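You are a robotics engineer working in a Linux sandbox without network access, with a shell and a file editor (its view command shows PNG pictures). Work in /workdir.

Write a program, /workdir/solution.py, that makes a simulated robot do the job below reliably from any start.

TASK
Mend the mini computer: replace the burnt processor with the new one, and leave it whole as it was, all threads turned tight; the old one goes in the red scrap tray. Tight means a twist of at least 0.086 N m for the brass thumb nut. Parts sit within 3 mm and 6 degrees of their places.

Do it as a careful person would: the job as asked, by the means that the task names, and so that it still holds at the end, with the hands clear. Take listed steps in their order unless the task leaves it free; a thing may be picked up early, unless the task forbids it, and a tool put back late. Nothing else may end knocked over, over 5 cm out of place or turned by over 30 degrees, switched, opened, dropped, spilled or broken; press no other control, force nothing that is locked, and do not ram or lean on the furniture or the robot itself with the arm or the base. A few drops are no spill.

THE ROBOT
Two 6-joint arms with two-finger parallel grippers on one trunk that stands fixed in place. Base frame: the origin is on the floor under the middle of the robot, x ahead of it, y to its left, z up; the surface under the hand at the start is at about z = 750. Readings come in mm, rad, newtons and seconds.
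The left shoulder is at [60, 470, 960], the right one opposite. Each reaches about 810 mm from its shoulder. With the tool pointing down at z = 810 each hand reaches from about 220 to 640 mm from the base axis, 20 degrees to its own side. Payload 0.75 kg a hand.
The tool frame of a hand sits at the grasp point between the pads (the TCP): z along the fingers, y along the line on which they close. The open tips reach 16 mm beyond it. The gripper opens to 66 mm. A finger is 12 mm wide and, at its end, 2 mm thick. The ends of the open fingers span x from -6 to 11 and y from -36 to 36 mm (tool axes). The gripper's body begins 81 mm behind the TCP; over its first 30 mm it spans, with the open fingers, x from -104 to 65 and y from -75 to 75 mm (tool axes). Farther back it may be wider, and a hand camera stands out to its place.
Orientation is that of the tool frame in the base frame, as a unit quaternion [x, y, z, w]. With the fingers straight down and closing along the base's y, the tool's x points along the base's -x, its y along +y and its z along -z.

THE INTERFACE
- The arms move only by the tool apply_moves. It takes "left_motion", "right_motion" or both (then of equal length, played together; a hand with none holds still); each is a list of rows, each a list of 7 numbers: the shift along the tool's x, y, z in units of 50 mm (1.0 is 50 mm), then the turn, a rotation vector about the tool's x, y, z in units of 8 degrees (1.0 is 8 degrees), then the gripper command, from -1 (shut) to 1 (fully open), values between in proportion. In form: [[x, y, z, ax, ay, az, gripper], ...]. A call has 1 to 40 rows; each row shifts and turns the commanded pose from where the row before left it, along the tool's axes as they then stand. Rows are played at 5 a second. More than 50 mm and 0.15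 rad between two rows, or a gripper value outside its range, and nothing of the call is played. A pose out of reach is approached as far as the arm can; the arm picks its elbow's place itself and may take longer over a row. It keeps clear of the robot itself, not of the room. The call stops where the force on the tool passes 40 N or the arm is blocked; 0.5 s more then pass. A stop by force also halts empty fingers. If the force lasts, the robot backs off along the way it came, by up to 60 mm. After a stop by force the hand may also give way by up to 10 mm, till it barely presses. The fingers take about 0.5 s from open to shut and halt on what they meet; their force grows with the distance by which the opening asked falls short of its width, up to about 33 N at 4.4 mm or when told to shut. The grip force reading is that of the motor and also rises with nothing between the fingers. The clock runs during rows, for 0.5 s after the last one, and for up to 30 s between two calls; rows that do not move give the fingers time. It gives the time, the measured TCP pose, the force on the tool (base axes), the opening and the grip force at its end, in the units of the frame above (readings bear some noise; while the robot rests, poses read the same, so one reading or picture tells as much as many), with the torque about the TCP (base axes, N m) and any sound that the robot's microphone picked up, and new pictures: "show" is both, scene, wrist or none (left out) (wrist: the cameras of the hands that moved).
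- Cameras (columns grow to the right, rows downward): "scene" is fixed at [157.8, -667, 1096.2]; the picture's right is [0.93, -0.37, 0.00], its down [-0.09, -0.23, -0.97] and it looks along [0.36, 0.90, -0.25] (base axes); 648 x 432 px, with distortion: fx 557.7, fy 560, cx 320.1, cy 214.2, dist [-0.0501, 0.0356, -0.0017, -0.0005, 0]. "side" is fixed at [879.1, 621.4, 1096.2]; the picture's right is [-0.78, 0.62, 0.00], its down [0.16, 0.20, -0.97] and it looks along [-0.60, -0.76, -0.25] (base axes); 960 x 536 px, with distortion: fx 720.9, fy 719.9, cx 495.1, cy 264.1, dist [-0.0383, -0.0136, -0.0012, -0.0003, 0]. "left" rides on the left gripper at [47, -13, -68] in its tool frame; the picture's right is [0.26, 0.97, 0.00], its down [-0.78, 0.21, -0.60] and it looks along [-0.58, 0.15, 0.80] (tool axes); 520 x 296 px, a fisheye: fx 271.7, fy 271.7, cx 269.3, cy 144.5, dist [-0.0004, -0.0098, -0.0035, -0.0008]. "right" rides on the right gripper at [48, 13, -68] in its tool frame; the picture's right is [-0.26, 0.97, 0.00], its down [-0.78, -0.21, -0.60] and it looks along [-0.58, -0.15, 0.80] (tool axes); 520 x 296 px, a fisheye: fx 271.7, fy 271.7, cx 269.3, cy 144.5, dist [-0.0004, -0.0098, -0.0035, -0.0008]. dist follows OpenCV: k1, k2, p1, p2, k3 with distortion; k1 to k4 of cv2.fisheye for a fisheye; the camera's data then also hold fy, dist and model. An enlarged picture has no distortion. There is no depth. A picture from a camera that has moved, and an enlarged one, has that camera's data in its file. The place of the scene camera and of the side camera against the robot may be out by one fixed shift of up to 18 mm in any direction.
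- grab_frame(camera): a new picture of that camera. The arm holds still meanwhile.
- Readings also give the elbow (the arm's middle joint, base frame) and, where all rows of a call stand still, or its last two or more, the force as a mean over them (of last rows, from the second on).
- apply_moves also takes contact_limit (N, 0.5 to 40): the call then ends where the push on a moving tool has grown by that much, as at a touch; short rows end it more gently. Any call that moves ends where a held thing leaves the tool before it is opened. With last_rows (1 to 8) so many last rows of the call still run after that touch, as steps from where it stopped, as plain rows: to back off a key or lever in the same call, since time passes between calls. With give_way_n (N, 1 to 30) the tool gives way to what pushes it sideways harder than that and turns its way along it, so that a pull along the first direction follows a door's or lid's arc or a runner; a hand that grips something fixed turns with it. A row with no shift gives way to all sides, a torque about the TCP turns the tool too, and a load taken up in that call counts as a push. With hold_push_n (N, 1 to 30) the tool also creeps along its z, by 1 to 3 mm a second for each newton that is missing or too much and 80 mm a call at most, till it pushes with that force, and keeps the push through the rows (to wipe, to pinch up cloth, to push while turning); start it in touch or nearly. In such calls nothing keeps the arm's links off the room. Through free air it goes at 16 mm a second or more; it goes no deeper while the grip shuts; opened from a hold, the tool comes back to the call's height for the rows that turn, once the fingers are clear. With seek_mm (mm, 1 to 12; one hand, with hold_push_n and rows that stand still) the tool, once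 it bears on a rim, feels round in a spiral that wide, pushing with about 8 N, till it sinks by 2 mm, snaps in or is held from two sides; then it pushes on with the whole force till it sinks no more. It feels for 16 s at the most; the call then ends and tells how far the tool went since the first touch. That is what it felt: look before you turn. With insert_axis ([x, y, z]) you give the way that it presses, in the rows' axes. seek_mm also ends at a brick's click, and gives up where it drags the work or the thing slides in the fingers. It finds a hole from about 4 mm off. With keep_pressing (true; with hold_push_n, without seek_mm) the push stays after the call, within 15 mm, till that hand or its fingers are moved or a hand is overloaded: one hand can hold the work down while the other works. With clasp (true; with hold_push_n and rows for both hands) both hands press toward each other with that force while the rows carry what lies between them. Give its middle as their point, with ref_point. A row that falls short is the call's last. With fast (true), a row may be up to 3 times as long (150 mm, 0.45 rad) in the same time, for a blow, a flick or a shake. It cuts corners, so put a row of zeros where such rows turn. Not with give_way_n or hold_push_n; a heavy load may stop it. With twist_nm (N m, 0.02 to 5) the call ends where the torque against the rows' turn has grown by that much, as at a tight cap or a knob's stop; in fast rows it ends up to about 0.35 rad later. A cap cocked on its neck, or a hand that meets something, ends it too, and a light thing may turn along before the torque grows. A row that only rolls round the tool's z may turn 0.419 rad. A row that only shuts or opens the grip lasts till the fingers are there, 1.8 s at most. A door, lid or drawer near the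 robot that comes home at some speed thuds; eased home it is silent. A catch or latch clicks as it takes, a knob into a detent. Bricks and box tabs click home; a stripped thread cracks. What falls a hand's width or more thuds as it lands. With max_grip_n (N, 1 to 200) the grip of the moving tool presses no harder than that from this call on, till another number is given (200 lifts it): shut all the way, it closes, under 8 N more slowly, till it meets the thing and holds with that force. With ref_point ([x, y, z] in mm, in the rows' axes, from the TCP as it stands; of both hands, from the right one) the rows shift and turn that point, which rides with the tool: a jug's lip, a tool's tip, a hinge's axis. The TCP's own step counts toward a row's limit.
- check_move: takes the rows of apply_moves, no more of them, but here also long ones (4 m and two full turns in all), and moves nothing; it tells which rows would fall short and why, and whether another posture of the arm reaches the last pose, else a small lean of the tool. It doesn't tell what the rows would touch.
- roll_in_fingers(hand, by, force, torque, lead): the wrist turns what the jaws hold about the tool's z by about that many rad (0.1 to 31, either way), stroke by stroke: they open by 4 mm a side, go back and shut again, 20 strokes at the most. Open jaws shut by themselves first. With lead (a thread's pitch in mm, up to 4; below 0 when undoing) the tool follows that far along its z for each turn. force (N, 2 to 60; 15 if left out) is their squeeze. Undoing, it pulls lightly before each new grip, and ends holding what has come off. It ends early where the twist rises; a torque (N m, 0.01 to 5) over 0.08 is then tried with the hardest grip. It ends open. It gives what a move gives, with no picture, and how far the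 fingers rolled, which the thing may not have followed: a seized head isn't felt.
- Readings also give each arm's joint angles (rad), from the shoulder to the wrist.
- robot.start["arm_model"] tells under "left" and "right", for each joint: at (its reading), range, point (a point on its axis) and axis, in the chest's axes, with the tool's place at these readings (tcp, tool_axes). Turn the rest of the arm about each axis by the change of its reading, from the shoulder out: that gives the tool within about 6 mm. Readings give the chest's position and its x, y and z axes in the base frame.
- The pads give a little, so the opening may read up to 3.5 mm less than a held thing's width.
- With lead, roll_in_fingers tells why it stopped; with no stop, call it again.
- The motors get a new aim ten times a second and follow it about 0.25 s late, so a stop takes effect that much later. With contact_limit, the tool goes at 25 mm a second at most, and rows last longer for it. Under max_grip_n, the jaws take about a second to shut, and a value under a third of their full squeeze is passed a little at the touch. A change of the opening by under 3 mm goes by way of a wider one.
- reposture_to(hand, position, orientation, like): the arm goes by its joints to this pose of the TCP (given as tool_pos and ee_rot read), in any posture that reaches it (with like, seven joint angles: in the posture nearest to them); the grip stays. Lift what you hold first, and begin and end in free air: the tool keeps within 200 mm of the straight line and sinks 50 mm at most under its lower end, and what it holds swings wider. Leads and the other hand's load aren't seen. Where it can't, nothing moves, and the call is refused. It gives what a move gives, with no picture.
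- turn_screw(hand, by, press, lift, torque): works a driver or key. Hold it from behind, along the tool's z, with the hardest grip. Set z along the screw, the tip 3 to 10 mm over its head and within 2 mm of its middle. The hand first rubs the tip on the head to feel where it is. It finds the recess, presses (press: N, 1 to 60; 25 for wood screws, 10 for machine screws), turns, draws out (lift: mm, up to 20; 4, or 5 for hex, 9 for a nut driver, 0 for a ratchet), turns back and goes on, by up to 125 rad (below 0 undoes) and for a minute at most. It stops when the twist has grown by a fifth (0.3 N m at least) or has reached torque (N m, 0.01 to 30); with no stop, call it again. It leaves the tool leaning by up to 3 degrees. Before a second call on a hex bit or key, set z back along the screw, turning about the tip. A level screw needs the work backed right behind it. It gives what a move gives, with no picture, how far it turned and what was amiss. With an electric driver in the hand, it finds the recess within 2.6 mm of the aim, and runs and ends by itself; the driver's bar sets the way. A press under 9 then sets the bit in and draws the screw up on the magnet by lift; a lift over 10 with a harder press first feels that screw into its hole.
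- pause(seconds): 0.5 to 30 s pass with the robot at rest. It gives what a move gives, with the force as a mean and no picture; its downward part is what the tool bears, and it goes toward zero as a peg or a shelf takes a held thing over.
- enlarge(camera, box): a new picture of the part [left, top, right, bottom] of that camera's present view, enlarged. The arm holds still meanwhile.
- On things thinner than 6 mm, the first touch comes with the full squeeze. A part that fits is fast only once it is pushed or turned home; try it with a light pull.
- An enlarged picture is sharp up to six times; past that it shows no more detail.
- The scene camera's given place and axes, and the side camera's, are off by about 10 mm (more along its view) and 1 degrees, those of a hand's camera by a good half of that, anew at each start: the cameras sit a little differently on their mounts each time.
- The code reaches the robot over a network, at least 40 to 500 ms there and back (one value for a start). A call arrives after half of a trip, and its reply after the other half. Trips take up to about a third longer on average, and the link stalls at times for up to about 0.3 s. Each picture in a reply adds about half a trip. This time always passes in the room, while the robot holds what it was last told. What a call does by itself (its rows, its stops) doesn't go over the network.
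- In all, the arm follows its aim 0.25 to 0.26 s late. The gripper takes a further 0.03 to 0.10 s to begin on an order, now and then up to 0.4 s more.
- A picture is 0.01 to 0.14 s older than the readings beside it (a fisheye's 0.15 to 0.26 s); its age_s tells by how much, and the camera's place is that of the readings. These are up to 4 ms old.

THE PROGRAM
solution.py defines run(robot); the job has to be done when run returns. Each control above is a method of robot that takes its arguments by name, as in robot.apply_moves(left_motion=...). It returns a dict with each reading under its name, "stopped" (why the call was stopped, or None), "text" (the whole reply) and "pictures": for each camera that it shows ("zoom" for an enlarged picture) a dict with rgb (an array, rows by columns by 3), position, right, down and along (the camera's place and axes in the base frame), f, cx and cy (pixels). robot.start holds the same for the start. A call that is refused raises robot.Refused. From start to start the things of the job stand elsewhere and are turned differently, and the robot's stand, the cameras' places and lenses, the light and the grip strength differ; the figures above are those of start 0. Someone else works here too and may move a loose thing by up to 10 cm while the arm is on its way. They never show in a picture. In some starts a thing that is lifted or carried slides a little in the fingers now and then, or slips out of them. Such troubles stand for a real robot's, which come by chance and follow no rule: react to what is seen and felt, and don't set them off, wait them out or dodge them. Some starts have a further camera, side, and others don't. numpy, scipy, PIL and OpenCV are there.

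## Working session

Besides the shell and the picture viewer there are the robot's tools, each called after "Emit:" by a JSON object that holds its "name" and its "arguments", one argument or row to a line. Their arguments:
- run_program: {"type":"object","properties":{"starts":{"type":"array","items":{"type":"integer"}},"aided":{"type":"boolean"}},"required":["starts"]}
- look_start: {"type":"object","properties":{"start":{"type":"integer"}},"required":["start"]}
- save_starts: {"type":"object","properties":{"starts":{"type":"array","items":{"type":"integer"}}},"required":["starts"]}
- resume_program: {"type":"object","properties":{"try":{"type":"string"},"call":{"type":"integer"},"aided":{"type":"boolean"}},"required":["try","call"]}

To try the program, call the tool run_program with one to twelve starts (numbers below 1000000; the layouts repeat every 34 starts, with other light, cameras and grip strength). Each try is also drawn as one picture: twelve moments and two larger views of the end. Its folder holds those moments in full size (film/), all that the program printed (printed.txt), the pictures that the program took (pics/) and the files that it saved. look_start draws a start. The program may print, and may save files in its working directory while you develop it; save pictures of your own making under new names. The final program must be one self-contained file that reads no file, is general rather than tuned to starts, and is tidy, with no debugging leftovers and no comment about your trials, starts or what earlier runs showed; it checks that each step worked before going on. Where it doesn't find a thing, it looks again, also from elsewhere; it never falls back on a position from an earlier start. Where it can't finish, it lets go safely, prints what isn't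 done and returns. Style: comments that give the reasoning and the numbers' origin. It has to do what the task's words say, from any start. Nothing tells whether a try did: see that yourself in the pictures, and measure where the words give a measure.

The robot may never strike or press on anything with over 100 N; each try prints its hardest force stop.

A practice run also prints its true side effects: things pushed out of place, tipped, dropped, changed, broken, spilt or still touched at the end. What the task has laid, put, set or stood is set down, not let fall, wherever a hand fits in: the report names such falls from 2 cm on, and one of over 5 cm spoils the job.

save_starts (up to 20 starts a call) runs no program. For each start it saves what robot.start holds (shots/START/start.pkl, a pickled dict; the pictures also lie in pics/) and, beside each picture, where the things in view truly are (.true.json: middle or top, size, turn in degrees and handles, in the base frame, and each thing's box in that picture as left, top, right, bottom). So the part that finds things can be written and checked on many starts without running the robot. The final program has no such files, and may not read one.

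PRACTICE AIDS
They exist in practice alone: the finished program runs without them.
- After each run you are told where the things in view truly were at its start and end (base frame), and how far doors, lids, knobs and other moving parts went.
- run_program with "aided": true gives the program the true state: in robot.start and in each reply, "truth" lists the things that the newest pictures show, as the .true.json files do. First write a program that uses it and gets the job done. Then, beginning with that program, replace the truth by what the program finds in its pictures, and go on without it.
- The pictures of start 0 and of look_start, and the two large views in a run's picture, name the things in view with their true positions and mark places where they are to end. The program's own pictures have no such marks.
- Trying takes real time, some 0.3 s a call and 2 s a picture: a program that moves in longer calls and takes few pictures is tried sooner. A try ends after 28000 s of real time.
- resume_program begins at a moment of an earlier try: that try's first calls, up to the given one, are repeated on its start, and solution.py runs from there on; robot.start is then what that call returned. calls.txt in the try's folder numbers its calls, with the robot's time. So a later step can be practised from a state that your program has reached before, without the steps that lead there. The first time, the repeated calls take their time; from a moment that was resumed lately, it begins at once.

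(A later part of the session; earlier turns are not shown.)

```bash
cd /workdir; cat src/b_fit.py src/d_arm.py
```

```text
# ----------------------------------------------------------------------------
# Fitting a shape's edges to pictures
# ----------------------------------------------------------------------------

def twist_matrix(T):
    """Takes a small step in the axes of T to the same step in the axes that T is given in."""
    R, p = T[:3, :3], T[:3, 3]
    return np.block([[R, np.cross(p, R.T).T], [np.zeros((3, 3)), R]])


def spread(shift, angle, frame=None):
    """The covariance of a step from its standard deviations (mm, degrees) in the axes of frame."""
    C = np.diag(np.r_[np.broadcast_to(shift, 3), np.broadcast_to(angle, 3) * DEG] ** 2)
    if frame is not None:
        C = twist_matrix(frame) @ C @ twist_matrix(frame).T
    return C


class View:
    """A picture, the camera's pose in some frame, and what may hide edges: (shape, pose, swell) in that frame."""

    def __init__(self, picture, camera, hiders=()):
        self.picture, self.camera, self.hiders = picture, camera, list(hiders)
        self.explained = None       # a mask of the pixels whose edges belong to other things

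    def without_known_edges(self):
        """The view in which the hiders' own edges can't be taken for those of something else."""
        view = View(self.picture, self.camera, self.hiders)
        view.explained = np.zeros((self.picture.height, self.picture.width), np.uint8)
        for hider in self.hiders:
            others = View(self.picture, self.camera, [other for other in self.hiders if other is not hider])
            _, _, pixels, normals, _, scale = others.edges(*hider[:2])
            along = normals[:, ::-1] * (1, -1) * scale[:, None]
            cv2.polylines(view.explained, np.int32(np.stack([pixels - along, pixels + along], 1) + 0.5), False, 1, 3)
        return view

    def edges(self, shape, T, tags=None):
        """The edge points in sight: strokes, points, pixels, normals and the pixels' rates with a step of T."""
        picture, eye = self.picture, self.camera[:3, 3]
        to_camera = inv(self.camera) @ T
        points, tangents, strokes = shape.edges(apply(inv(T), eye))
        pixels = picture.project(apply(to_camera, points))
        keep = picture.holds(pixels, 4)
        if self.explained is not None:
            keep[keep] = self.explained[tuple(np.int32(pixels[keep, ::-1] + 0.5).T)] == 0
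        if tags is not None:
            keep &= np.array([tag in tags for tag in shape.tags])[strokes]
        for other, where, swell in [(shape, T, -0.05)] + self.hiders:
            keep[keep] = ~other.hides(apply(inv(where), eye), apply(inv(where) @ T, points[keep]), swell)
        points, tangents, strokes, pixels = points[keep], tangents[keep], strokes[keep], pixels[keep]
        rate = np.stack([picture.project(apply(to_camera, points + 0.01 * axis)) - pixels
                         for axis in np.eye(3)], -1) * 100
        along = np.einsum("nij,nj->ni", rate, tangents)
        scale = np.linalg.norm(rate, axis=(1, 2)) / np.sqrt(2)
        rate = np.concatenate([rate, np.cross(points[:, None], rate)], -1)
        normals = unit(along)[:, ::-1] * (-1, 1)
        keep = np.linalg.norm(along, axis=1) > 0.2 * scale     # an edge seen end on shows no line
        return strokes[keep], points[keep], pixels[keep], normals[keep], rate[keep], scale[keep]

    def plan(self, image, x, y, z):
        """The image as it falls on a level grid of points; NaN where these are out of sight."""
        points = np.stack([x, y, np.full_like(x, z)], -1)
        pixels = self.picture.project(apply(inv(self.camera), points))
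        seen = self.picture.holds(pixels)
        for other, where, swell in self.hiders:
            seen[seen] = ~other.hides(apply(inv(where), self.camera[:3, 3]), apply(inv(where), points[seen]), swell + 1.5)
        return np.where(seen, self.picture.sample(pixels, image), np.nan).astype(np.float32)

    def peaks(self, pixels, normals, senses, reach):
        """Across each edge point: the offsets (px) of the steps in tone, and how sure each is (0 to 1)."""
        across = np.arange(-reach - 2, reach + 3, dtype=float)
        line = pixels[:, None] + across[:, None] * normals[:, None]
        along = (normals[:, ::-1] * (1, -1))[:, None]
        tone = sum(self.picture.sample(line + k * along) for k in (-3, -1.5, 0, 1.5, 3)) / 5
        change = (tone[:, 2:] - tone[:, :-2]) / 2
        slope = np.linalg.norm(change, axis=-1) * (change.sum(-1) * senses[:, None] <= 0)
        before, here, after = slope[:, :-2], slope[:, 1:-1], slope[:, 2:]
        peak = (here > before) & (here >= after) & self.picture.holds(line[:, 2:-2])
        offsets = across[2:-2] + np.where(peak, (after - before) / np.maximum(4 * here - 2 * before - 2 * after, 1e-6), 0)
        # Between dark faces a smaller step counts: it is weighed as a step in the tone's square root.
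        strength = here ** 2 * 64 / (tone[:, 2:-2].mean(-1) + 4)
        return offsets, peak * strength / (strength + FAINT_EDGE ** 2)


class Fit:
    """A fitted pose, its covariance (a step in its own axes), and the share of its edges that were found."""

    def __init__(self, T, covariance, found, tags):
        self.T, self.covariance, self.found, self.tags = T, covariance, found, tags
        self.count = len(found)
        self.score = float(found.mean()) if len(found) else 0.0

    def share(self, *tags):
        mine = np.isin(self.tags, tags)
        return float(self.found[mine].mean()) if mine.sum() >= 4 else 0.0


def refine(views, shape, T, prior, covariance, slack, tags=None):
    """Pulls the shape's edges onto the nearest edges in the views, from slack (mm) off at the most.

    Each point is drawn to a weighted mean of the steps in tone across it. The window narrows from
    round to round, so that single strong edges nearby don't catch the fit early.
    """
    information = np.linalg.inv(covariance)
    windows = np.geomspace(max(slack, 0.3) / 1.5, 0.08, 4 + int(2 * np.log2(max(slack, 0.3) / 0.3)))
    for group in np.array_split(windows, max(2, len(windows) // 3)):
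        parts = []
        for k, view in enumerate(views):
            strokes, _, pixels, normals, rate, scale = view.edges(shape, T, tags)
            if len(strokes):
                parts.append((strokes, np.einsum("ni,nij->nj", normals, rate), scale, pixels, normals, view))
        if not parts:
            return Fit(T, covariance, np.zeros(0), np.zeros(0, str))
        strokes, J, scale = (np.concatenate([part[i] for part in parts]) for i in range(3))
        reach = int(min(60, 3 + 2.5 * group[0] * np.median(scale)))
        steps = [view.peaks(pixels, normals, np.array(shape.senses)[own], reach) for own, _, _, pixels, normals, view in parts]
        offsets, sure = (np.concatenate(x) for x in zip(*steps))
        # The points of one edge share its errors of about 0.07 mm, so a long edge doesn't count without end.
        variance = 0.4 ** 2 + np.bincount(strokes)[strokes] * (0.07 * scale) ** 2
        drift, step = gap_between(prior, T), np.zeros(6)
        for window in np.repeat(group, 3):
            width = np.maximum(window * scale, 0.8)[:, None]
            weight = sure * np.exp(-0.5 * ((offsets - (J @ step)[:, None]) / width) ** 2)
            total = weight.sum(1)
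            aim = (weight * offsets).sum(1) / np.maximum(total, 1e-9)
            scatter = (weight * (offsets - aim[:, None]) ** 2).sum(1) / np.maximum(total, 1e-9)
            trust = total / (total + 0.3) / (variance + scatter)
            H = J.T @ (J * trust[:, None]) + information
            step = np.linalg.solve(H, J.T @ (trust * aim) - information @ drift)
        T = nudge(T, step)
    width = np.maximum(0.15 * scale, 0.9)[:, None]
    found = (sure * np.exp(-0.5 * ((offsets - (J @ step)[:, None]) / width) ** 2)).max(1)
    return Fit(T, np.linalg.inv(H), found, np.array(shape.tags)[strokes])


def screw(steps):
    """The poses that a constant screw motion by each step leads to: turns about far axes stay exact."""
    v, w = steps[:, :3], steps[:, 3:]
    angle = np.maximum(np.linalg.norm(w, axis=1, keepdims=True), 1e-4)
    wv = np.cross(w, v)
    return turn(w), v + (1 - np.cos(angle)) / angle ** 2 * wv + (angle - np.sin(angle)) / angle ** 3 * np.cross(w, wv)


def scan(view, shape, T, covariance, tags, budget, keep):
    """The likeliest poses within 3 standard deviations of T, the grid's pitch (mm) and the uncertainty it leaves.

    The poses tried form a grid along those directions of the uncertainty that move the edges most.
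    """
    _, points, pixels, normals, rate, scale = view.edges(shape, T, tags)
    if len(points) < 10:
        return [], 0.0, covariance
    few = slice(None, None, 1 + len(points) // 160)
    points, normals, rate, scale = points[few], normals[few], rate[few], np.median(scale)
    root = np.linalg.cholesky(covariance)
    _, effect, axes = np.linalg.svd(rate.reshape(-1, 6) @ root / np.sqrt(len(points)), full_matrices=False)
    axes = axes @ root.T
    pitch = 3.0
    while np.prod(2 * np.round(3 * effect / pitch) + 1) > budget:
        pitch *= 1.1
    counts = np.round(3 * effect / pitch).astype(int)
    grid = np.stack(np.meshgrid(*[np.arange(-n, n + 1) * pitch / e for n, e in zip(counts, effect)], indexing="ij"), -1)
    inside = np.linalg.norm(grid, axis=-1) < 3.7
    R, p = screw(grid[inside] @ axes)
    sectors = np.round(np.arctan2(normals[:, 1], normals[:, 0]) / (np.pi / 8)).astype(int) % 8
    means = []
    for some in np.array_split(np.arange(len(p)), 1 + len(p) // 1000):
        moved = apply(inv(view.camera) @ T, points @ R[some].transpose(0, 2, 1) + p[some, None])
        v, u, seen = view.picture.cells(moved)
        means.append((view.picture.edge_maps(0.5 * pitch)[sectors, v, u] * seen).mean(1))
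    scores, index = np.zeros(inside.shape), np.zeros(inside.shape, int)
    scores[inside] = np.concatenate(means)
    index[inside] = np.arange(len(p))
    tops = np.argwhere((scores == ndimage.maximum_filter(scores, 3)) & (scores > 0))
    tops = sorted(map(tuple, tops), key=lambda top: -scores[top])[:keep]
    left = axes.T @ np.diag(np.minimum(1, 0.6 * pitch / effect) ** 2) @ axes
    return [T @ pose(p[index[top]], R[index[top]]) for top in tops], pitch / scale, left


def locate(views, shape, T, covariance, tags=None, budget=20000):
    """The best fit of the shape near T, however many edges of other things lie between."""
    view = views[0]
    starts, pitch, left = scan(view, shape, T, covariance, tags, budget, 5)
    fits = [refine(views, shape, start, T, covariance, max(0.6, 1.2 * pitch), tags) for start in [T] + starts]
    if pitch > 1.5:
        # A coarse grid tells roughly where to look: a finer one goes round each of its best places.
        for start in starts:
            nearer, fine, _ = scan(view, shape, start, left, tags, budget // 3, 2)
            fits += [refine(views, shape, near, T, covariance, max(0.6, 1.2 * fine), tags) for near in nearer]
    most = max(1, np.median([fit.count for fit in fits]))
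    best = max(fits, key=lambda fit: fit.score * min(1, fit.count / most))
    return refine(views, shape, best.T, T, covariance, 0.6, tags)


def search(view, spots, base, centre, reach, size, period, least, keep=3):
    """The level poses at the height base, within reach of centre, at which the spots best meet their colours.

    The score is the geometric mean over the colours, so that each of them has to be there.
    """
    pitch = float(np.clip(size / 25, 2, 5))
    steps = np.arange(-reach, reach + pitch, pitch)
    x, y = np.meshgrid(centre[0] + steps, centre[1] + steps, indexing="ij")
    yaws = np.arange(0, period or 1e-9, 10 * DEG)
    scores = np.ones((len(yaws), *x.shape), np.float32)
    for tint, points in spots:
        layer = np.nan_to_num(view.plan(view.picture.tint(tint), x, y, base + points[0, 2]), nan=0.15)
        for k, yaw in enumerate(yaws):
            cells = np.round((points @ turn((0, 0, -yaw)))[:, :2] / pitch).astype(int)
            middle = np.abs(cells).max()
            kernel = np.zeros((2 * middle + 1,) * 2, np.float32)
            np.add.at(kernel, tuple((cells + middle).T), 1 / len(cells))
            scores[k] *= cv2.filter2D(layer, -1, kernel, borderType=cv2.BORDER_CONSTANT) + 0.01
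    best, turned, found = scores.max(0) ** (1 / len(spots)), scores.argmax(0), []
    while len(found) < keep and best.max() > least:
        cell = np.unravel_index(best.argmax(), best.shape)
        found.append((flat(x[cell], y[cell], base, yaws[turned[cell]]), float(best[cell])))
        best[np.hypot(x - x[cell], y - y[cell]) < size / 2] = 0
    return found


class Clues:
    """What one view tells for or against each of very many poses of a shape of that size: its edges and its colours."""

    def __init__(self, view, shape, size):
        picture = view.picture
        self.picture, self.to_camera, self.shape = picture, inv(view.camera), shape
        self.faces = np.prod(size) / size * size.min() / np.prod(size)      # the areas of its box's sides, the largest being 1
        pixels = np.stack(np.meshgrid(np.arange(2.0, picture.width, 5), np.arange(2.0, picture.height, 5)), -1)
        ends = apply(view.camera, 600 * picture.rays(pixels.reshape(-1, 2)))
        hidden = np.any([other.hides(apply(inv(T), view.camera[:3, 3]), apply(inv(T), ends), swell)
                         for other, T, swell in view.hiders], 0)
        self.free = cv2.resize(np.float32(~hidden).reshape(pixels.shape[:2]), (picture.width, picture.height))
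        self.tints = [picture.tint(tint) * self.free for tint, _ in shape.spots]
        self.underside = shape.underside and picture.tint(shape.underside) * self.free
        if size[1] < 20:        # a slim thing is in no patch of its colour that is much wider
            square = np.ones((int(3 * size[1] * picture.f[0] / 250),) * 2, np.uint8)
            self.tints = [np.maximum(tint - cv2.morphologyEx(np.maximum(tint, 1 - self.free), cv2.MORPH_OPEN, square), 0)
                          for tint in self.tints]

    def weigh(self, R, p, blur):
        """For the edges and for each colour: how much of it is found, and how much is in sight. blur is in mm."""
        picture, shape = self.picture, self.shape
        R, p = np.float32(self.to_camera[:3, :3] @ R).transpose(0, 2, 1), np.float32(apply(self.to_camera, p))[:, None]
        blur *= picture.f[0] / 250
        sight = (R @ unit(p).transpose(0, 2, 1))[..., 0]
        area = np.minimum(np.abs(sight) @ self.faces, 1)
        points, tangents = thinned(shape.points, 70) @ R + p, thinned(shape.tangents, 70) @ R
        along = tangents[..., :2] * points[..., 2:] - points[..., :2] * tangents[..., 2:]
        sectors = np.round(np.arctan2(along[..., 0], -along[..., 1]) / (np.pi / 8)).astype(int) % 8
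        rows, columns, seen = picture.cells(points)
        layers = [(picture.edge_maps(max(1, blur))[sectors, rows, columns], seen * self.free[rows, columns])]
        below = shape.underside and cv2.GaussianBlur(self.underside, (0, 0), blur)
< truncated lines 254-282 >
....max(0)) / 2
    squares = ((shape.points - middle) ** 2).mean(0)
    levers = np.sqrt(squares.sum() - squares)
    for blur in (6, 5, 4, 3, 2.5, 2, 1.5, 1):
        sums = np.concatenate([sum(clue.weigh(R[some], middles[some] - R[some] @ middle, blur) for clue in clues)
                               for some in np.array_split(np.arange(len(R)), 1 + len(R) // 6000)], -1)
        shares = sums[:, 0] / (sums[:, 1] + 2)      # what is seen only once, or edge on, counts for less
        scores = np.exp(np.log(shares[1:] + 0.04).mean(0)) * (shares[0] + 0.12)
        best = np.argsort(-scores)[:3000]
        best = best[possible(middles[best])]
        kinds = np.c_[np.round(middles[best] / (2 * blur)), np.round(2 * R[best, :, 2])]
        best = best[np.sort(np.unique(kinds, axis=0, return_index=True)[1])]
        spots = np.unique(np.round(middles[best, :2] / 45), axis=0, return_inverse=True)[1].ravel()
        ranks = np.tril(spots[:, None] == spots).sum(1)
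        best, ranks = best[ranks <= 30][:360], ranks[ranks <= 30][:360]
        tops = [pose(middles[k] - R[k] @ middle, R[k]) for k in (*best[:4], *best[4:][ranks[4:] == 1][:6])]
        parents = best[(len(best) * random.random(5000) ** 1.5).astype(int)]
        steps = random.normal(size=(5000, 6)) * blur * random.choice([0.4, 1, 2], (5000, 1))
        R, middles = np.r_[R[best], R[parents] @ turn(steps[:, 3:] / levers)], np.r_[middles[best], middles[parents] + steps[:, :3]]
    return tops


# ----------------------------------------------------------------------------
# The arms
# ----------------------------------------------------------------------------

FULL_OPENING = 66.0
MOVING_JOINTS = [0, 1, 3, 4, 5, 6]      # the third of the seven readings belongs to no joint
STRAIGHT_ELBOW = 0.2                    # the elbow's reading with the arm stretched out


class Trouble(Exception):
    """A step didn't work out."""


class Lost(Trouble):
    """A thing has been sought everywhere."""


class TooFar(Trouble):
    """A grip would be free, but the arm doesn't reach it."""

    def __init__(self, message, tool):
        super().__init__(message)
        self.tool = tool


def pointing_down(position, yaw=0.0, pitch=0.0):
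    """A tool pose with the fingers down. The camera looks toward the bearing yaw, with pitch more steeply."""
    return pose(position, turn((0, 0, yaw)) @ np.diag([-1.0, 1.0, -1.0]) @ turn((0, pitch, 0)))


def heading(T):
    """The bearing that the camera of a tool at T looks toward."""
    return float(np.arctan2(-T[0, 1], T[1, 1]))


def between(A, B, share):
    """The pose on the straight way from A to B."""
    return pose(A[:3, 3] + share * (B[:3, 3] - A[:3, 3]), A[:3, :3] @ turn(share * turn_of(inv(A) @ B)))


def raised(T, height):
    return pose((0, 0, height)) @ T


def backed(T, distance):
    """The tool drawn back along its fingers."""
    return T @ pose((0, 0, -distance))


class Chain:
    """The joints of one arm, from robot.start["arm_model"]."""

    def __init__(self, model, chest):
        self.zero = np.array(model["at"])[MOVING_JOINTS]
        self.limits = np.array(model["range"])[MOVING_JOINTS]
        self.points = np.array(model["point"])[MOVING_JOINTS] + chest
        self.axes = unit(np.array(model["axis"])[MOVING_JOINTS])
        self.tool = pose(np.array(model["tcp"]) + chest, turn(turn_of(np.array(model["tool_axes"]).T)))
        self.shoulder = self.points[1]
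        self.waist_sense = np.sign(self.axes[0, 2])
        self.roll_sense = np.sign(self.axes[5] @ self.tool[:3, 2])      # 1 if the last joint turns as a screw goes in

    def displace(self, M):
        self.points, self.axes, self.tool = apply(M, self.points), self.axes @ M[:3, :3].T, M @ self.tool
        self.shoulder = self.points[1]

    def forward(self, q):
        """The tool's pose, and its rates (shift, turn; base axes) with each joint."""
        M, axes, points = np.eye(4), [], []
        for axis, point, R in zip(self.axes, self.points, turn(self.axes * (q - self.zero)[:, None])):
            axes.append(M[:3, :3] @ axis)
            points.append(apply(M, point))
            M = M @ pose(point - R @ point, R)
        T = M @ self.tool
        return T, np.vstack([np.cross(axes, T[:3, 3] - np.array(points)).T, np.transpose(axes)])

    def solve(self, T, q):
        """The joint angles near q that give the tool pose T, or None."""
        weight = np.array([1, 1, 1, 200, 200, 200.0])
        q = np.array(q, float)
        for _ in range(60):
            now, J = self.forward(q)
            error = np.r_[T[:3, 3] - now[:3, 3], turn_of(T[:3, :3] @ now[:3, :3].T)] * weight
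            if np.linalg.norm(error) < 0.01:
                return q
            J = J * weight[:, None]
            step = np.linalg.solve(J.T @ J + 4 * np.eye(6), J.T @ error)
            q += step * min(1, 0.3 / np.abs(step).max())
            q[2] = max(q[2], STRAIGHT_ELBOW + 0.02)
        return None


class Arm:
    """One arm, moved in true poses: the joints' zero errors and their friction are allowed for here.

    A joint comes to rest short of its aim by sag + band when it went up, by sag - band when it went down.
    Both are learnt from the readings as the arm moves, and added to the rows.
    """

    def __init__(self, robot, side):
        self.robot, self.side = robot, side
        start = robot.start
        self.chain = Chain(start["arm_model"][side], np.array(start["chest position"]))
        self.offsets = np.zeros(6)
        self.opening = FULL_OPENING
        self.clicks = 0         # how often a catch has been heard to take
        self.take(start)
        self.aim, self.heading = self.q.copy(), np.zeros(6)
        self.adrift = False     # whether a stop has come since the lags were last learnt
        self.lag = np.c_[np.zeros(6), np.array([3, 12, 4, 4, 4, 3]) * 1e-3]
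        self.lag_covariance = np.array([np.diag([s, b]) ** 2 for s, b in zip((2, 8, 5, 4, 4, 4), (1, 5, 2, 1, 1, 1))]) * 1e-6
        self.lens = Picture(start["pictures"][side])
        self.eye = inv(self.read_pose) @ self.lens.told_pose        # the camera in the tool frame
        self.cast = np.zeros(2)

    def take(self, reply):
        """Keeps the readings of a reply."""
        side = self.side
        self.reply = reply
        self.read_pose = pose(reply[side + "_tool_pos"], Rotation.from_quat(reply[side + "_ee_rot"]).as_matrix())
        self.q = np.array(reply[side + "_joint angles"])[MOVING_JOINTS]
        self.gap = reply[side + "_finger_gap"]
        return reply

    @property
    def T(self):
        return self.chain.forward(self.q + self.offsets)[0]

    @property
    def camera(self):
        return self.T @ self.eye

    def bearing(self, point):
        return float(np.arctan2(*(point[:2] - self.chain.shoulder[:2])[::-1]))

    def distance(self, points):
        return np.linalg.norm(np.asarray(points)[..., :2] - self.chain.shoulder[:2], axis=-1)

    def leaning(self, T, lean):
        """T tipped about its origin, its top toward the shoulder."""
        bearing = self.bearing(T[:3, 3])
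        return pose(T[:3, 3], turn(lean * np.array([np.sin(bearing), -np.cos(bearing), 0])) @ T[:3, :3])

    def twist(self, T):
        """How far the wrist is rolled from its middle with the tool at T."""
        return wrap(heading(T) - self.bearing(T[:3, 3]))

    def joints_for(self, T, near=None):
        """The readings at which the tool is truly at T, or None where the arm can't get there with room to spare."""
        if near is None:
            waist, roll = self.chain.waist_sense * self.bearing(T[:3, 3]), -self.chain.roll_sense * self.twist(T)
            near = np.array([waist, 0.3, 1.3, 0, 1.3, roll])        # elbow up, hand down
        q = self.chain.solve(T, near + self.offsets)
        if q is None:
            return None
        q = q - self.offsets
        inside = np.all((q > self.chain.limits[:, 0] + 0.04) & (q < self.chain.limits[:, 1] - 0.04))
        return q if inside and q[2] > STRAIGHT_ELBOW + 0.12 and q[4] > 0.08 else None

    def reaches(self, T, lift, spare=0):
        """Whether the tool gets to T and to lift above it, give or take spare. A straight wrist can't be steered."""
        outward = np.r_[spare * unit(T[:2, 3] - self.chain.shoulder[:2]), 0]
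        postures = (self.joints_for(pose(shift) @ T) for shift in (outward + (0, 0, lift), outward, -outward)[:3 if spare else 2])
        return all(q is not None and q[4] > 0.22 and abs(q[3]) < 1.8 for q in postures)

    def line(self, goals, speed):
        """Joint readings, one set a row, along straight lines through the goals; speed in mm a second."""
        poses = [self.T, *goals]
        steps = np.array([gap_between(A, B) for A, B in zip(poses, poses[1:])])
        rows = np.maximum(np.linalg.norm(steps[:, :3], axis=1) / (speed / 5), np.linalg.norm(steps[:, 3:], axis=1) / 0.12)
        ends = np.r_[0, np.cumsum(rows + 1e-6)]
        path = [self.q]
        for place in np.interp(np.linspace(0, ends[-1], int(ends[-1]) + 2)[1:], ends, np.arange(len(poses))):
            k = min(int(place), len(goals) - 1)
            T = between(poses[k], poses[k + 1], place - k)
            path.append(self.joints_for(T, path[-1]))
            if path[-1] is None:
                raise Trouble(f"the {self.side} arm can't reach {T[:3, 3].round()}")
        return path[1:]

    def follow(self, path, rest=1, touching=False, **options):
        """Plays a path of joint readings. Returns why the arm was stopped, or None."""
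        aims, place, heading = [self.aim], self.q.copy(), self.heading.copy()
        moved = np.zeros(6, bool)
        for q in path:
            going = np.abs(q - place) > 0.0007          # half a step of the joints' encoders
            fresh = np.where(going, np.sign(q - place), heading)
            lag = self.lag[:, 0] + self.lag[:, 1] * fresh
            if np.any((fresh != heading)[:3]) and len(path) > 1 and len(aims) == 1:
                aims.append(np.where(fresh != heading, place + lag, aims[-1]))      # take up the slack first
            heading, moved, place = fresh, moved | going, np.where(going, q, place)
            aims.append(np.where(going, q + lag, aims[-1]))
        before, self.aim, self.heading = self.q, aims[-1], heading
        stopped = self.play([self.chain.forward(aim)[0] for aim in aims], rest, **options)
        if not stopped and not touching:
            self.learn(moved, np.abs(self.q - before))
        return stopped

    def play(self, poses, rest, **options):
        rows = []
        for A, B in zip(poses, poses[1:]):
            step = gap_between(A, B)
            count = int(np.ceil(max(np.linalg.norm(step[:3]) / 48, np.linalg.norm(step[3:]) / 0.145, 1e-6)))
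            for k in range(count):
                rows.append(self.row(gap_between(between(A, B, k / count), between(A, B, (k + 1) / count))))
        rows += [self.row()] * rest
        for first in range(0, len(rows), 40):
            stopped = self.run(rows[first:first + 40], **options)
            if stopped:
                return stopped
        return None

    def row(self, step=np.zeros(6)):
        return [float(x) for x in (*step[:3] / 50, *step[3:] / (8 * DEG), 2 * self.opening / FULL_OPENING - 1)]

    def learn(self, moved, travel):
        """A Kalman step for the sag and the band of each joint that moved."""
        for j in range(6):
            P = self.lag_covariance[j]
            P += np.diag([0.0007 ** 2 + (0.02 * travel[1:3].sum() * (j in (1, 2))) ** 2, (0.003 * travel[j]) ** 2])
            if moved[j]:
                h = np.array([1, self.heading[j]])
                gain = P @ h / (h @ P @ h + 0.002 ** 2)
                self.lag[j] += gain * (self.aim[j] - self.q[j] - h @ self.lag[j])
                P -= np.outer(gain, h @ P)
        self.lag[:, 1] = np.clip(self.lag[:, 1], 0.001, 0.03)
        self.adrift = False

    def lose_aim(self):
        """A stop sets the aim to about where the arm stands; what is left over shows as a new sag."""
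        self.aim, self.heading, self.adrift = self.q.copy(), np.zeros(6), True
        self.lag_covariance[:, 0, 0] += 0.006 ** 2

    def move(self, *goals, speed=150, **options):
        self.insist(self.follow(self.line(goals, speed), **options))

    def settle(self, goal, beside, above, tries=7, touching=False):
        """Friction leaves the tool a millimetre or two off, differently each time: moves until the readings are near."""
        more = np.zeros(3)
        for _ in range(tries):
            lag = self.lag.copy()
            self.move(pose(more) @ goal, speed=50, touching=touching)
            off = self.T[:3, 3] - goal[:3, 3]
            if np.linalg.norm(off) > 13:        # more than friction accounts for, so nothing is learnt from it
                self.lag, self.adrift = lag, True
                raise Trouble(f"something is in the way of the {self.side} hand")
            if np.hypot(*off[:2]) < beside and abs(off[2]) < above:
                return True
            if touching:        # the lags aren't learnt then, so a lasting error is made up for here
                more = np.clip(more - 0.3 * off, -3, 3)
        return False

    def bear_down(self, goal):
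        """Lowers the tool past the goal until something holds it up. Returns how far above the goal that is."""
        stiffness = (600 / self.distance(goal[:3, 3])) ** 2         # N/mm; the shoulder gives most
        for depth in (2.5, 5, 8, 11):
            stopped = self.follow(self.line([raised(goal, -depth)], 25), touching=True)
            height = self.T[2, 3] - goal[2, 3]
            push = height + depth
            if stopped or push * stiffness > 12 or push > 1.5 and (height < 0.8 or depth > 3):
                break
        return height

    def insist(self, stopped):
        if stopped:
            raise Trouble(f"the {self.side} arm was stopped: {stopped}")

    def run(self, rows, **options):
        reply = self.take(self.robot.apply_moves(**{self.side + "_motion": rows}, **options))
        self.clicks += any("heard" in line and ("snap" in line or "click" in line) for line in reply["text"].splitlines())
        stopped = reply["stopped"] or ("out of reach" if "out of reach" in reply["text"] else None)
        if stopped:
            self.lose_aim()
        return stopped

    def grip(self, opening):
        self.opening = float(np.clip(opening, 0, FULL_OPENING))
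        self.run([self.row()])

    def roll(self, angle, rate=0.41, **options):
        """Turns the last joint alone to this angle (growing as a screw goes in), at most by rate a row."""
        angle -= self.chain.roll_sense * self.aim[5]
        count = int(np.ceil(abs(angle) / rate))
        self.aim[5] += self.chain.roll_sense * angle
        return self.run([self.row(np.r_[0, 0, 0, 0, 0, angle / count]) for _ in range(count)] + [self.row()], **options)

    @property
    def rolled(self):
        return self.chain.roll_sense * self.q[5]
```

```bash
cd /workdir; cat src/e_things.py
```

```text
# ----------------------------------------------------------------------------
# The things of the job, and where they are believed to be
# ----------------------------------------------------------------------------

class Thing:
    """A thing lies on its own, or rides on a carrier: the computer or a hand."""

    def __init__(self, name, shape, size, period, alike=None):
        self.name, self.shape, self.size = name, shape, np.array(size, float)
        self.period = period            # its outline is the same when turned by this
        self.alike = alike              # a turn that only a close look tells apart
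        self.carrier = self.local = None
        self.doubt = 0.0                # how far from there it may have been moved
        self.home = None                # where it stood at first

    @property
    def known(self):
        return self.local is not None and (not isinstance(self.carrier, Thing) or self.carrier.known)

    @property
    def T(self):
        return self.local if self.carrier is None else self.carrier.T @ self.local

    @property
    def middle(self):
        return apply(self.T, (0, 0, self.size[2] / 2))

    def put(self, T, carrier=None):
        self.carrier, self.local = carrier, T if carrier is None else inv(carrier.T) @ T
        self.doubt = 0.0

    def box(self):
        """Points on the bottom and the top of the box round it."""
        points = patch(0, 0, *self.size[:2], 15)
        return np.vstack([np.c_[points, np.full(len(points), z)] for z in (0, self.size[2])])


class Part(Thing):
    """A part of the computer. It is gripped across its y.

    seat: its place in the computer.        grip: where the middle of the fingertips goes (x, z).
    catch: the height over the seat at which it first meets its pins or guides.
    play: how far to the side it may then be.       stops: the height down to which it slides.
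    """

    def __init__(self, name, shape, size, period, seat, grip, opening, catch, play, stops=0.0):
        super().__init__(name, shape, size, period)
        self.seat, self.grip, self.opening = flat(*seat), grip, opening
        self.catch, self.play, self.stops = catch, play, stops
        self.fast = False       # whether it has been put in and pressed or turned home
        self.span = size[1]     # its width between the fingers
        self.escapes = 0        # how often it has rolled out of the fingers
        self.failed = []        # tool poses from which it couldn't be taken
        # Where its faces can be pinched: x, z and its thickness there.
        self.faces = [(x, size[2] / 2, size[2]) for x in ([0] if self.round else np.array([-0.2, 0.2]) * min(size[0], 100))]

    @property
    def round(self):
        return self.period < 0.5

    @property
    def small(self):
        return self.size[0] < 50

    def fits(self, gap):
        """Whether the fingers' opening tells that they hold it; their pads give by up to 3.5 mm."""
        return max(self.span - 3.6, 0.6) < gap < self.span + 1.2

    def holds(self):
        """All ways to grip it: a frame that the pads close on along its y, the width, depths for the fingertips, a cost."""
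        length, width, height = self.size
        band = (height - self.grip[1]) / 2
        offsets = np.array([0] if self.round else [0, -0.2, 0.2, -0.35, 0.35]) * min(length, 100)
        for yaw in np.arange(0, 6.28, self.period):
            for x in offsets:
                yield flat(0, 0, height - band, yaw) @ pose((x, 0, 0)), width, (band, 0.3 * band), abs(x) / 15
        # Standing on edge, it can be pinched by its faces.
        for yaw, (x, z, thickness), side in itertools.product(np.arange(0, 6.28, 7 if self.round else self.period), self.faces, (-1, 1)):
            frame = flat(0, 0, z, yaw) @ pose((x, max(width / 2 - 9, 0), 0), turn((side * np.pi / 2, 0, 0)))
            yield frame, thickness, (4, 1), 4 + abs(x) / 30

    def other_ways(self, T, count=6):
        """Poses with the same middle as T that are easily taken for it; a nut's axis points in count directions."""
        if self.round:
            turns = [turn((0, 0, 2.4 * k)) @ turn((0, np.arccos(z), 0)) for k, z in enumerate(np.linspace(1, -1, count))]
        else:
            lying = turn((0, 0, np.arctan2(T[1, 0], T[0, 0])))
            turns = [R @ turn(quarter * np.pi / 2) for R in (T[:3, :3], lying) for quarter in np.diag([1, 0, 1])]
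        middle = np.array([0, 0, self.size[2] / 2])
        return [pose(apply(T, middle) - R @ middle, R) for R in turns]


class Bench:
    """A map of where the bare wood of the bench has been seen."""

    PITCH = 4.0

    def __init__(self):
        self.height = 750.0         # as the task gives it; the calibration refines it
        self.x, self.y = np.meshgrid(np.arange(160, 720, self.PITCH), np.arange(-400, 800, self.PITCH), indexing="ij")
        self.wood = np.zeros(self.x.shape, np.float32)
        self.edge = (0.0, 0.0)      # its near edge: x at y = 0, and the slope

    def note(self, view, anew=False):
        """One view of bare wood is proof, unless things may have been moved since (anew)."""
        seen = view.plan(view.picture.tint("wood"), self.x, self.y, self.height)
        seen[np.hypot(self.x - view.camera[0, 3], self.y - view.camera[1, 3]) > 400] = np.nan
        self.wood = np.where(np.isnan(seen), self.wood, seen) if anew else np.fmax(self.wood, seen)

    def under(self, thing, margin):
        local = apply(inv(level(thing.T)), np.stack([self.x, self.y, 0 * self.x], -1))
        return np.all(np.abs(local[..., :2]) < thing.size[:2] / 2 + margin, -1)

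    def find_edge(self):
        """A wooden stool may stand before the bench: all that is nearer than its straight edge is ruled out."""
        wood = ndimage.uniform_filter(self.wood, 5) > 0.5
        columns = wood.any(0)
        x, y = self.x[wood.argmax(0), 0][columns], self.y[0, columns]
        slopes = np.linspace(-0.3, 0.3, 61)
        offsets = x - slopes[:, None] * y
        votes = (np.abs(offsets[:, :, None] - offsets[:, None]) < 5).sum(2)
        slope, column = np.unravel_index(votes.argmax(), votes.shape)
        self.edge = (offsets[slope, column], slopes[slope])

    def from_edge(self, points):
        return points[..., 0] - self.edge[0] - self.edge[1] * points[..., 1]

    def room(self, obstacles):
        """A function that tells how far points are inside the bare bench (below 0: outside). Obstacles: (thing, margin)."""
        free = (ndimage.uniform_filter(self.wood, 3) > 0.5) & (self.from_edge(np.stack([self.x, self.y], -1)) > 0)
        for thing, margin in obstacles:
            free &= ~self.under(thing, margin)
        free = np.pad(free, 1)
        room = (ndimage.distance_transform_edt(free) - ndimage.distance_transform_edt(~free)) * self.PITCH

        def room_at(points):
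            cells = np.round((points[..., :2] - (self.x[0, 0], self.y[0, 0])) / self.PITCH).astype(int) + 1
            return room[tuple(np.moveaxis(np.clip(cells, 0, np.array(room.shape) - 1), -1, 0))]

        return room_at


def stacked(layers):
    return np.vstack([np.c_[points, np.full(len(points), z)] for points, z in layers])


# The undersides of the hand's camera and of the gripper's body, in the tool frame.
BODY = stacked([(patch(50, 0, 40, 70, 18), -55), (patch(-20, 0, 170, 150, 22), -81)])


def hand_points(opening):
    """Points on the hand, with the space between the fingers counted in."""
    return np.vstack([BODY, stacked((patch(TIP_X - 0.085 * back, 0, 10 + 0.56 * back, opening + 4 + 0.9 * back, 25), TIP - back)
                                    for back in (0, 12, 25, 50, 75))])


def finger_points(opening):
    """Points on each finger, close enough together that no post or wall slips between them."""
    return stacked((border(10 + 0.56 * back, 1.9 + 0.34 * back, 3 + back / 10)
                    + (TIP_X - 0.085 * back, side * (opening / 2 + 0.9 + 0.27 * back)), TIP - back)
                   for back in (0, 3, 7, 12, 18, 25, 33, 42, 52, 64) for side in (-1, 1))


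class Scene:
    """The arms and the things, and the ways that lead over them."""

    def __init__(self, robot):
        self.robot, self.bench = robot, Bench()
        self.left, self.right = Arm(robot, "left"), Arm(robot, "right")
        self.computer = Thing("the computer", computer(), (*CASE, PIN_TOP), np.pi, np.pi)
        self.tray = Thing("the scrap tray", tray(), TRAY, np.pi, np.pi / 2)
        self.bracket = Part("the fan bracket", bracket(), (162, 57, 14), np.pi, (0, 0, 57), (5, 6), 66, 6, 1.3)
        self.bracket.faces += [(x, 13, 2) for x in (-62, -40, 40, 62)]      # the bare plate beside the fan
        # A nut is gripped on the wrist's axis, and it rests on its thread until it is turned.
        self.nuts = [Part("a thumb nut", nut(), (17.5, 17.5, 11.6), 10 * DEG, (x, 0, 53), (-TIP_X + 0.5, 4.5), 28, 12.5, 1.0, 4.2)
                     for x in (-STUD_X, STUD_X)]
        # The bar is gripped off its middle, so that the camera sees both of its holes.
        self.bar = Part("the clamp bar", bar(), (108, 11.9, 6), np.pi, (0, 0, 47), (-10, 2), 26, 18.5, 1.1)
        self.sink = Part("the heat sink", sink(), (56, 56.1, 22), np.pi, (0, 0, 25), (0, 9), 66, 7, 1.8)
        self.old, self.new = (Part(f"the {which} processor", chip(which == "burnt"), (37.4, 37.4, 4.4), np.pi / 2, (0, 0, 21), (0, 0), 48, 2.5, 1.0)
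                              for which in ("burnt", "new"))
        self.rest = Part("the chip rest", rest(), (60, 60, REST_HEIGHT + 4.4), np.pi / 2, (0, 0, 0), (0, 0), 66, 0, 0)
        for part in (self.bracket, *self.nuts, self.bar, self.sink, self.old):
            part.carrier, part.local = self.computer, part.seat
        self.new.carrier, self.new.local = self.rest, flat(0, 0, REST_HEIGHT)
        self.things = [self.computer, self.bracket, *self.nuts, self.bar, self.sink, self.old, self.new, self.rest, self.tray]

    def load(self, arm):
        return next((thing for thing in self.things if thing.carrier is arm), None)

    def standing(self, *but):
        return [thing for thing in self.things if thing.known and thing.carrier is None and thing not in but]

    def others(self, *but):
        """All known things but these and what rides on them."""
        return [thing for thing in self.things if thing.known and not any(one and one in (thing, thing.carrier) for one in but)]

    def seat_of(self, part, height=0.0):
        return self.computer.T @ raised(part.seat, height)

    def misfit(self, part):
        """How far the part lies beside its seat (at its worst corner), how high above it, and how tilted."""
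        T = inv(self.seat_of(part)) @ part.T
        points = np.array([(0, 0, part.size[2] / 2)]) if part.round else np.c_[rectangle(0, 0, *part.size[:2] * 0.85), np.zeros(4)]
        return np.linalg.norm((apply(T, points) - points)[:, :2], axis=1).max(), T[2, 3], tilt_of(T)

    def sits(self, part):
        """Whether a part is in its seat. A nut counts from where it rests on its thread; beside its stud it would be 7 mm off."""
        if part.carrier is not self.computer:
            return False
        beside, height, tilt = self.misfit(part)
        if part.round:
            return beside < 4.5 and height < part.stops + 2.5 and tilt < 45 * DEG
        return beside < 2.4 and height < 1.6 and tilt < 4 * DEG

    def stands(self, part):
        """Whether a part is upright on the bench, or on the chip rest."""
        upright = tilt_of(part.T) < (10 if part.round else 5) * DEG
        return upright and (part.carrier is self.rest or part.carrier is None and part.T[2, 3] < self.bench.height + 14)

    def headroom(self, arm, T, floor, margin=15, gap=12, but=()):
        """How far the tool must rise from T for the hand and its load to pass gap above all within margin of them."""
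        load = self.load(arm)
        points = hand_points(load.opening if load else arm.opening)
        if load:
            points = np.vstack([points, apply(load.local, load.box())])
        points = apply(T, points)
        rise = self.bench.height + floor - points[:, 2].min()
        for thing in self.others(load, *but):
            frame = inv(level(thing.T))
            local, own = apply(frame, points), apply(frame @ thing.T, thing.box())
            sizes = [np.r_[2 * np.abs(own[:, :2]).max(0), own[:, 2].max()]]
            # The computer is high only along its middle.
            for size in ((*CASE, 32), (162, 57, PIN_TOP)) if thing is self.computer else sizes:
                over = np.all(np.abs(local[:, :2]) < np.array(size[:2]) / 2 + margin + thing.doubt, 1)
                if over.any():
                    rise = max(rise, size[2] + gap - local[over, 2].min())
        return rise

    def clearance(self, points, but):
        """For each set of points: how near it comes to the bench or to any thing but one."""
        distances = [thing.shape.distance(apply(inv(thing.T), points)) for thing in self.others(but)]
        return np.min([points[..., 2] - self.bench.height, *distances], 0).min(-1)

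    def body_is_free(self, T, room):
        """Whether the hand's body stays off the bench, and comes low only where that is bare. room: see Bench.room."""
        points = apply(T, BODY)
        heights = points[:, 2] - self.bench.height
        return heights.min() > 5 and np.all(room(points[heights < 35]) > -10)

    def travel(self, arm, goal, speed=190):
        """Up, over and down to the goal, swinging round the shoulder. A load is carried low, so that it can't fall far."""
        if arm.adrift:      # a stop may leave the aim a centimetre off: a short move in free air tells
            with contextlib.suppress(Trouble):
                arm.move(backed(arm.T, 12), speed=60)
        end = arm.joints_for(goal)
        if end is None:
            raise Trouble(f"the {arm.side} arm can't reach {goal[:3, 3].round()}")
        start, distance = arm.T, np.linalg.norm(goal[:2, 3] - arm.T[:2, 3])
        count = int(max(distance / 15, np.abs(end - arm.q).max() / 0.1)) + 2
        poses = [arm.chain.forward(q + arm.offsets)[0] for q in np.linspace(arm.q, end, count)]
        for T, share in zip(poses, np.linspace(0, 1, count)):
            T[2, 3] = min(start[2, 3] + share * (goal[2, 3] - start[2, 3]), T[2, 3])
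            floor = 22 if self.load(arm) else min(40 + 0.7 * distance * min(share, 1 - share), PIN_TOP + 15)
            T[2, 3] += max(0, self.headroom(arm, T, floor))
        heights = np.array([T[2, 3] for T in poses])
        apart = np.abs(np.arange(count) - np.arange(count)[:, None]) * max(distance / count, 5)
        for T, height in zip(poses, (heights - 0.7 * apart).max(1)):
            T[2, 3] = height
            inward = 8 * unit(arm.chain.shoulder[:2] - T[:2, 3])
            while arm.distance(T[:3, 3]) > 450 and arm.joints_for(raised(T, 3)) is None:
                T[:2, 3] += inward      # higher up the arm doesn't reach as far
        arm.move(*poses, goal, speed=speed)

    def withdraw(self, arm):
        """Up and to its own side, out of the other arm's way."""
        self.travel(arm, pointing_down((340, 0.9 * arm.chain.shoulder[1], self.bench.height + 270)), 260)
```

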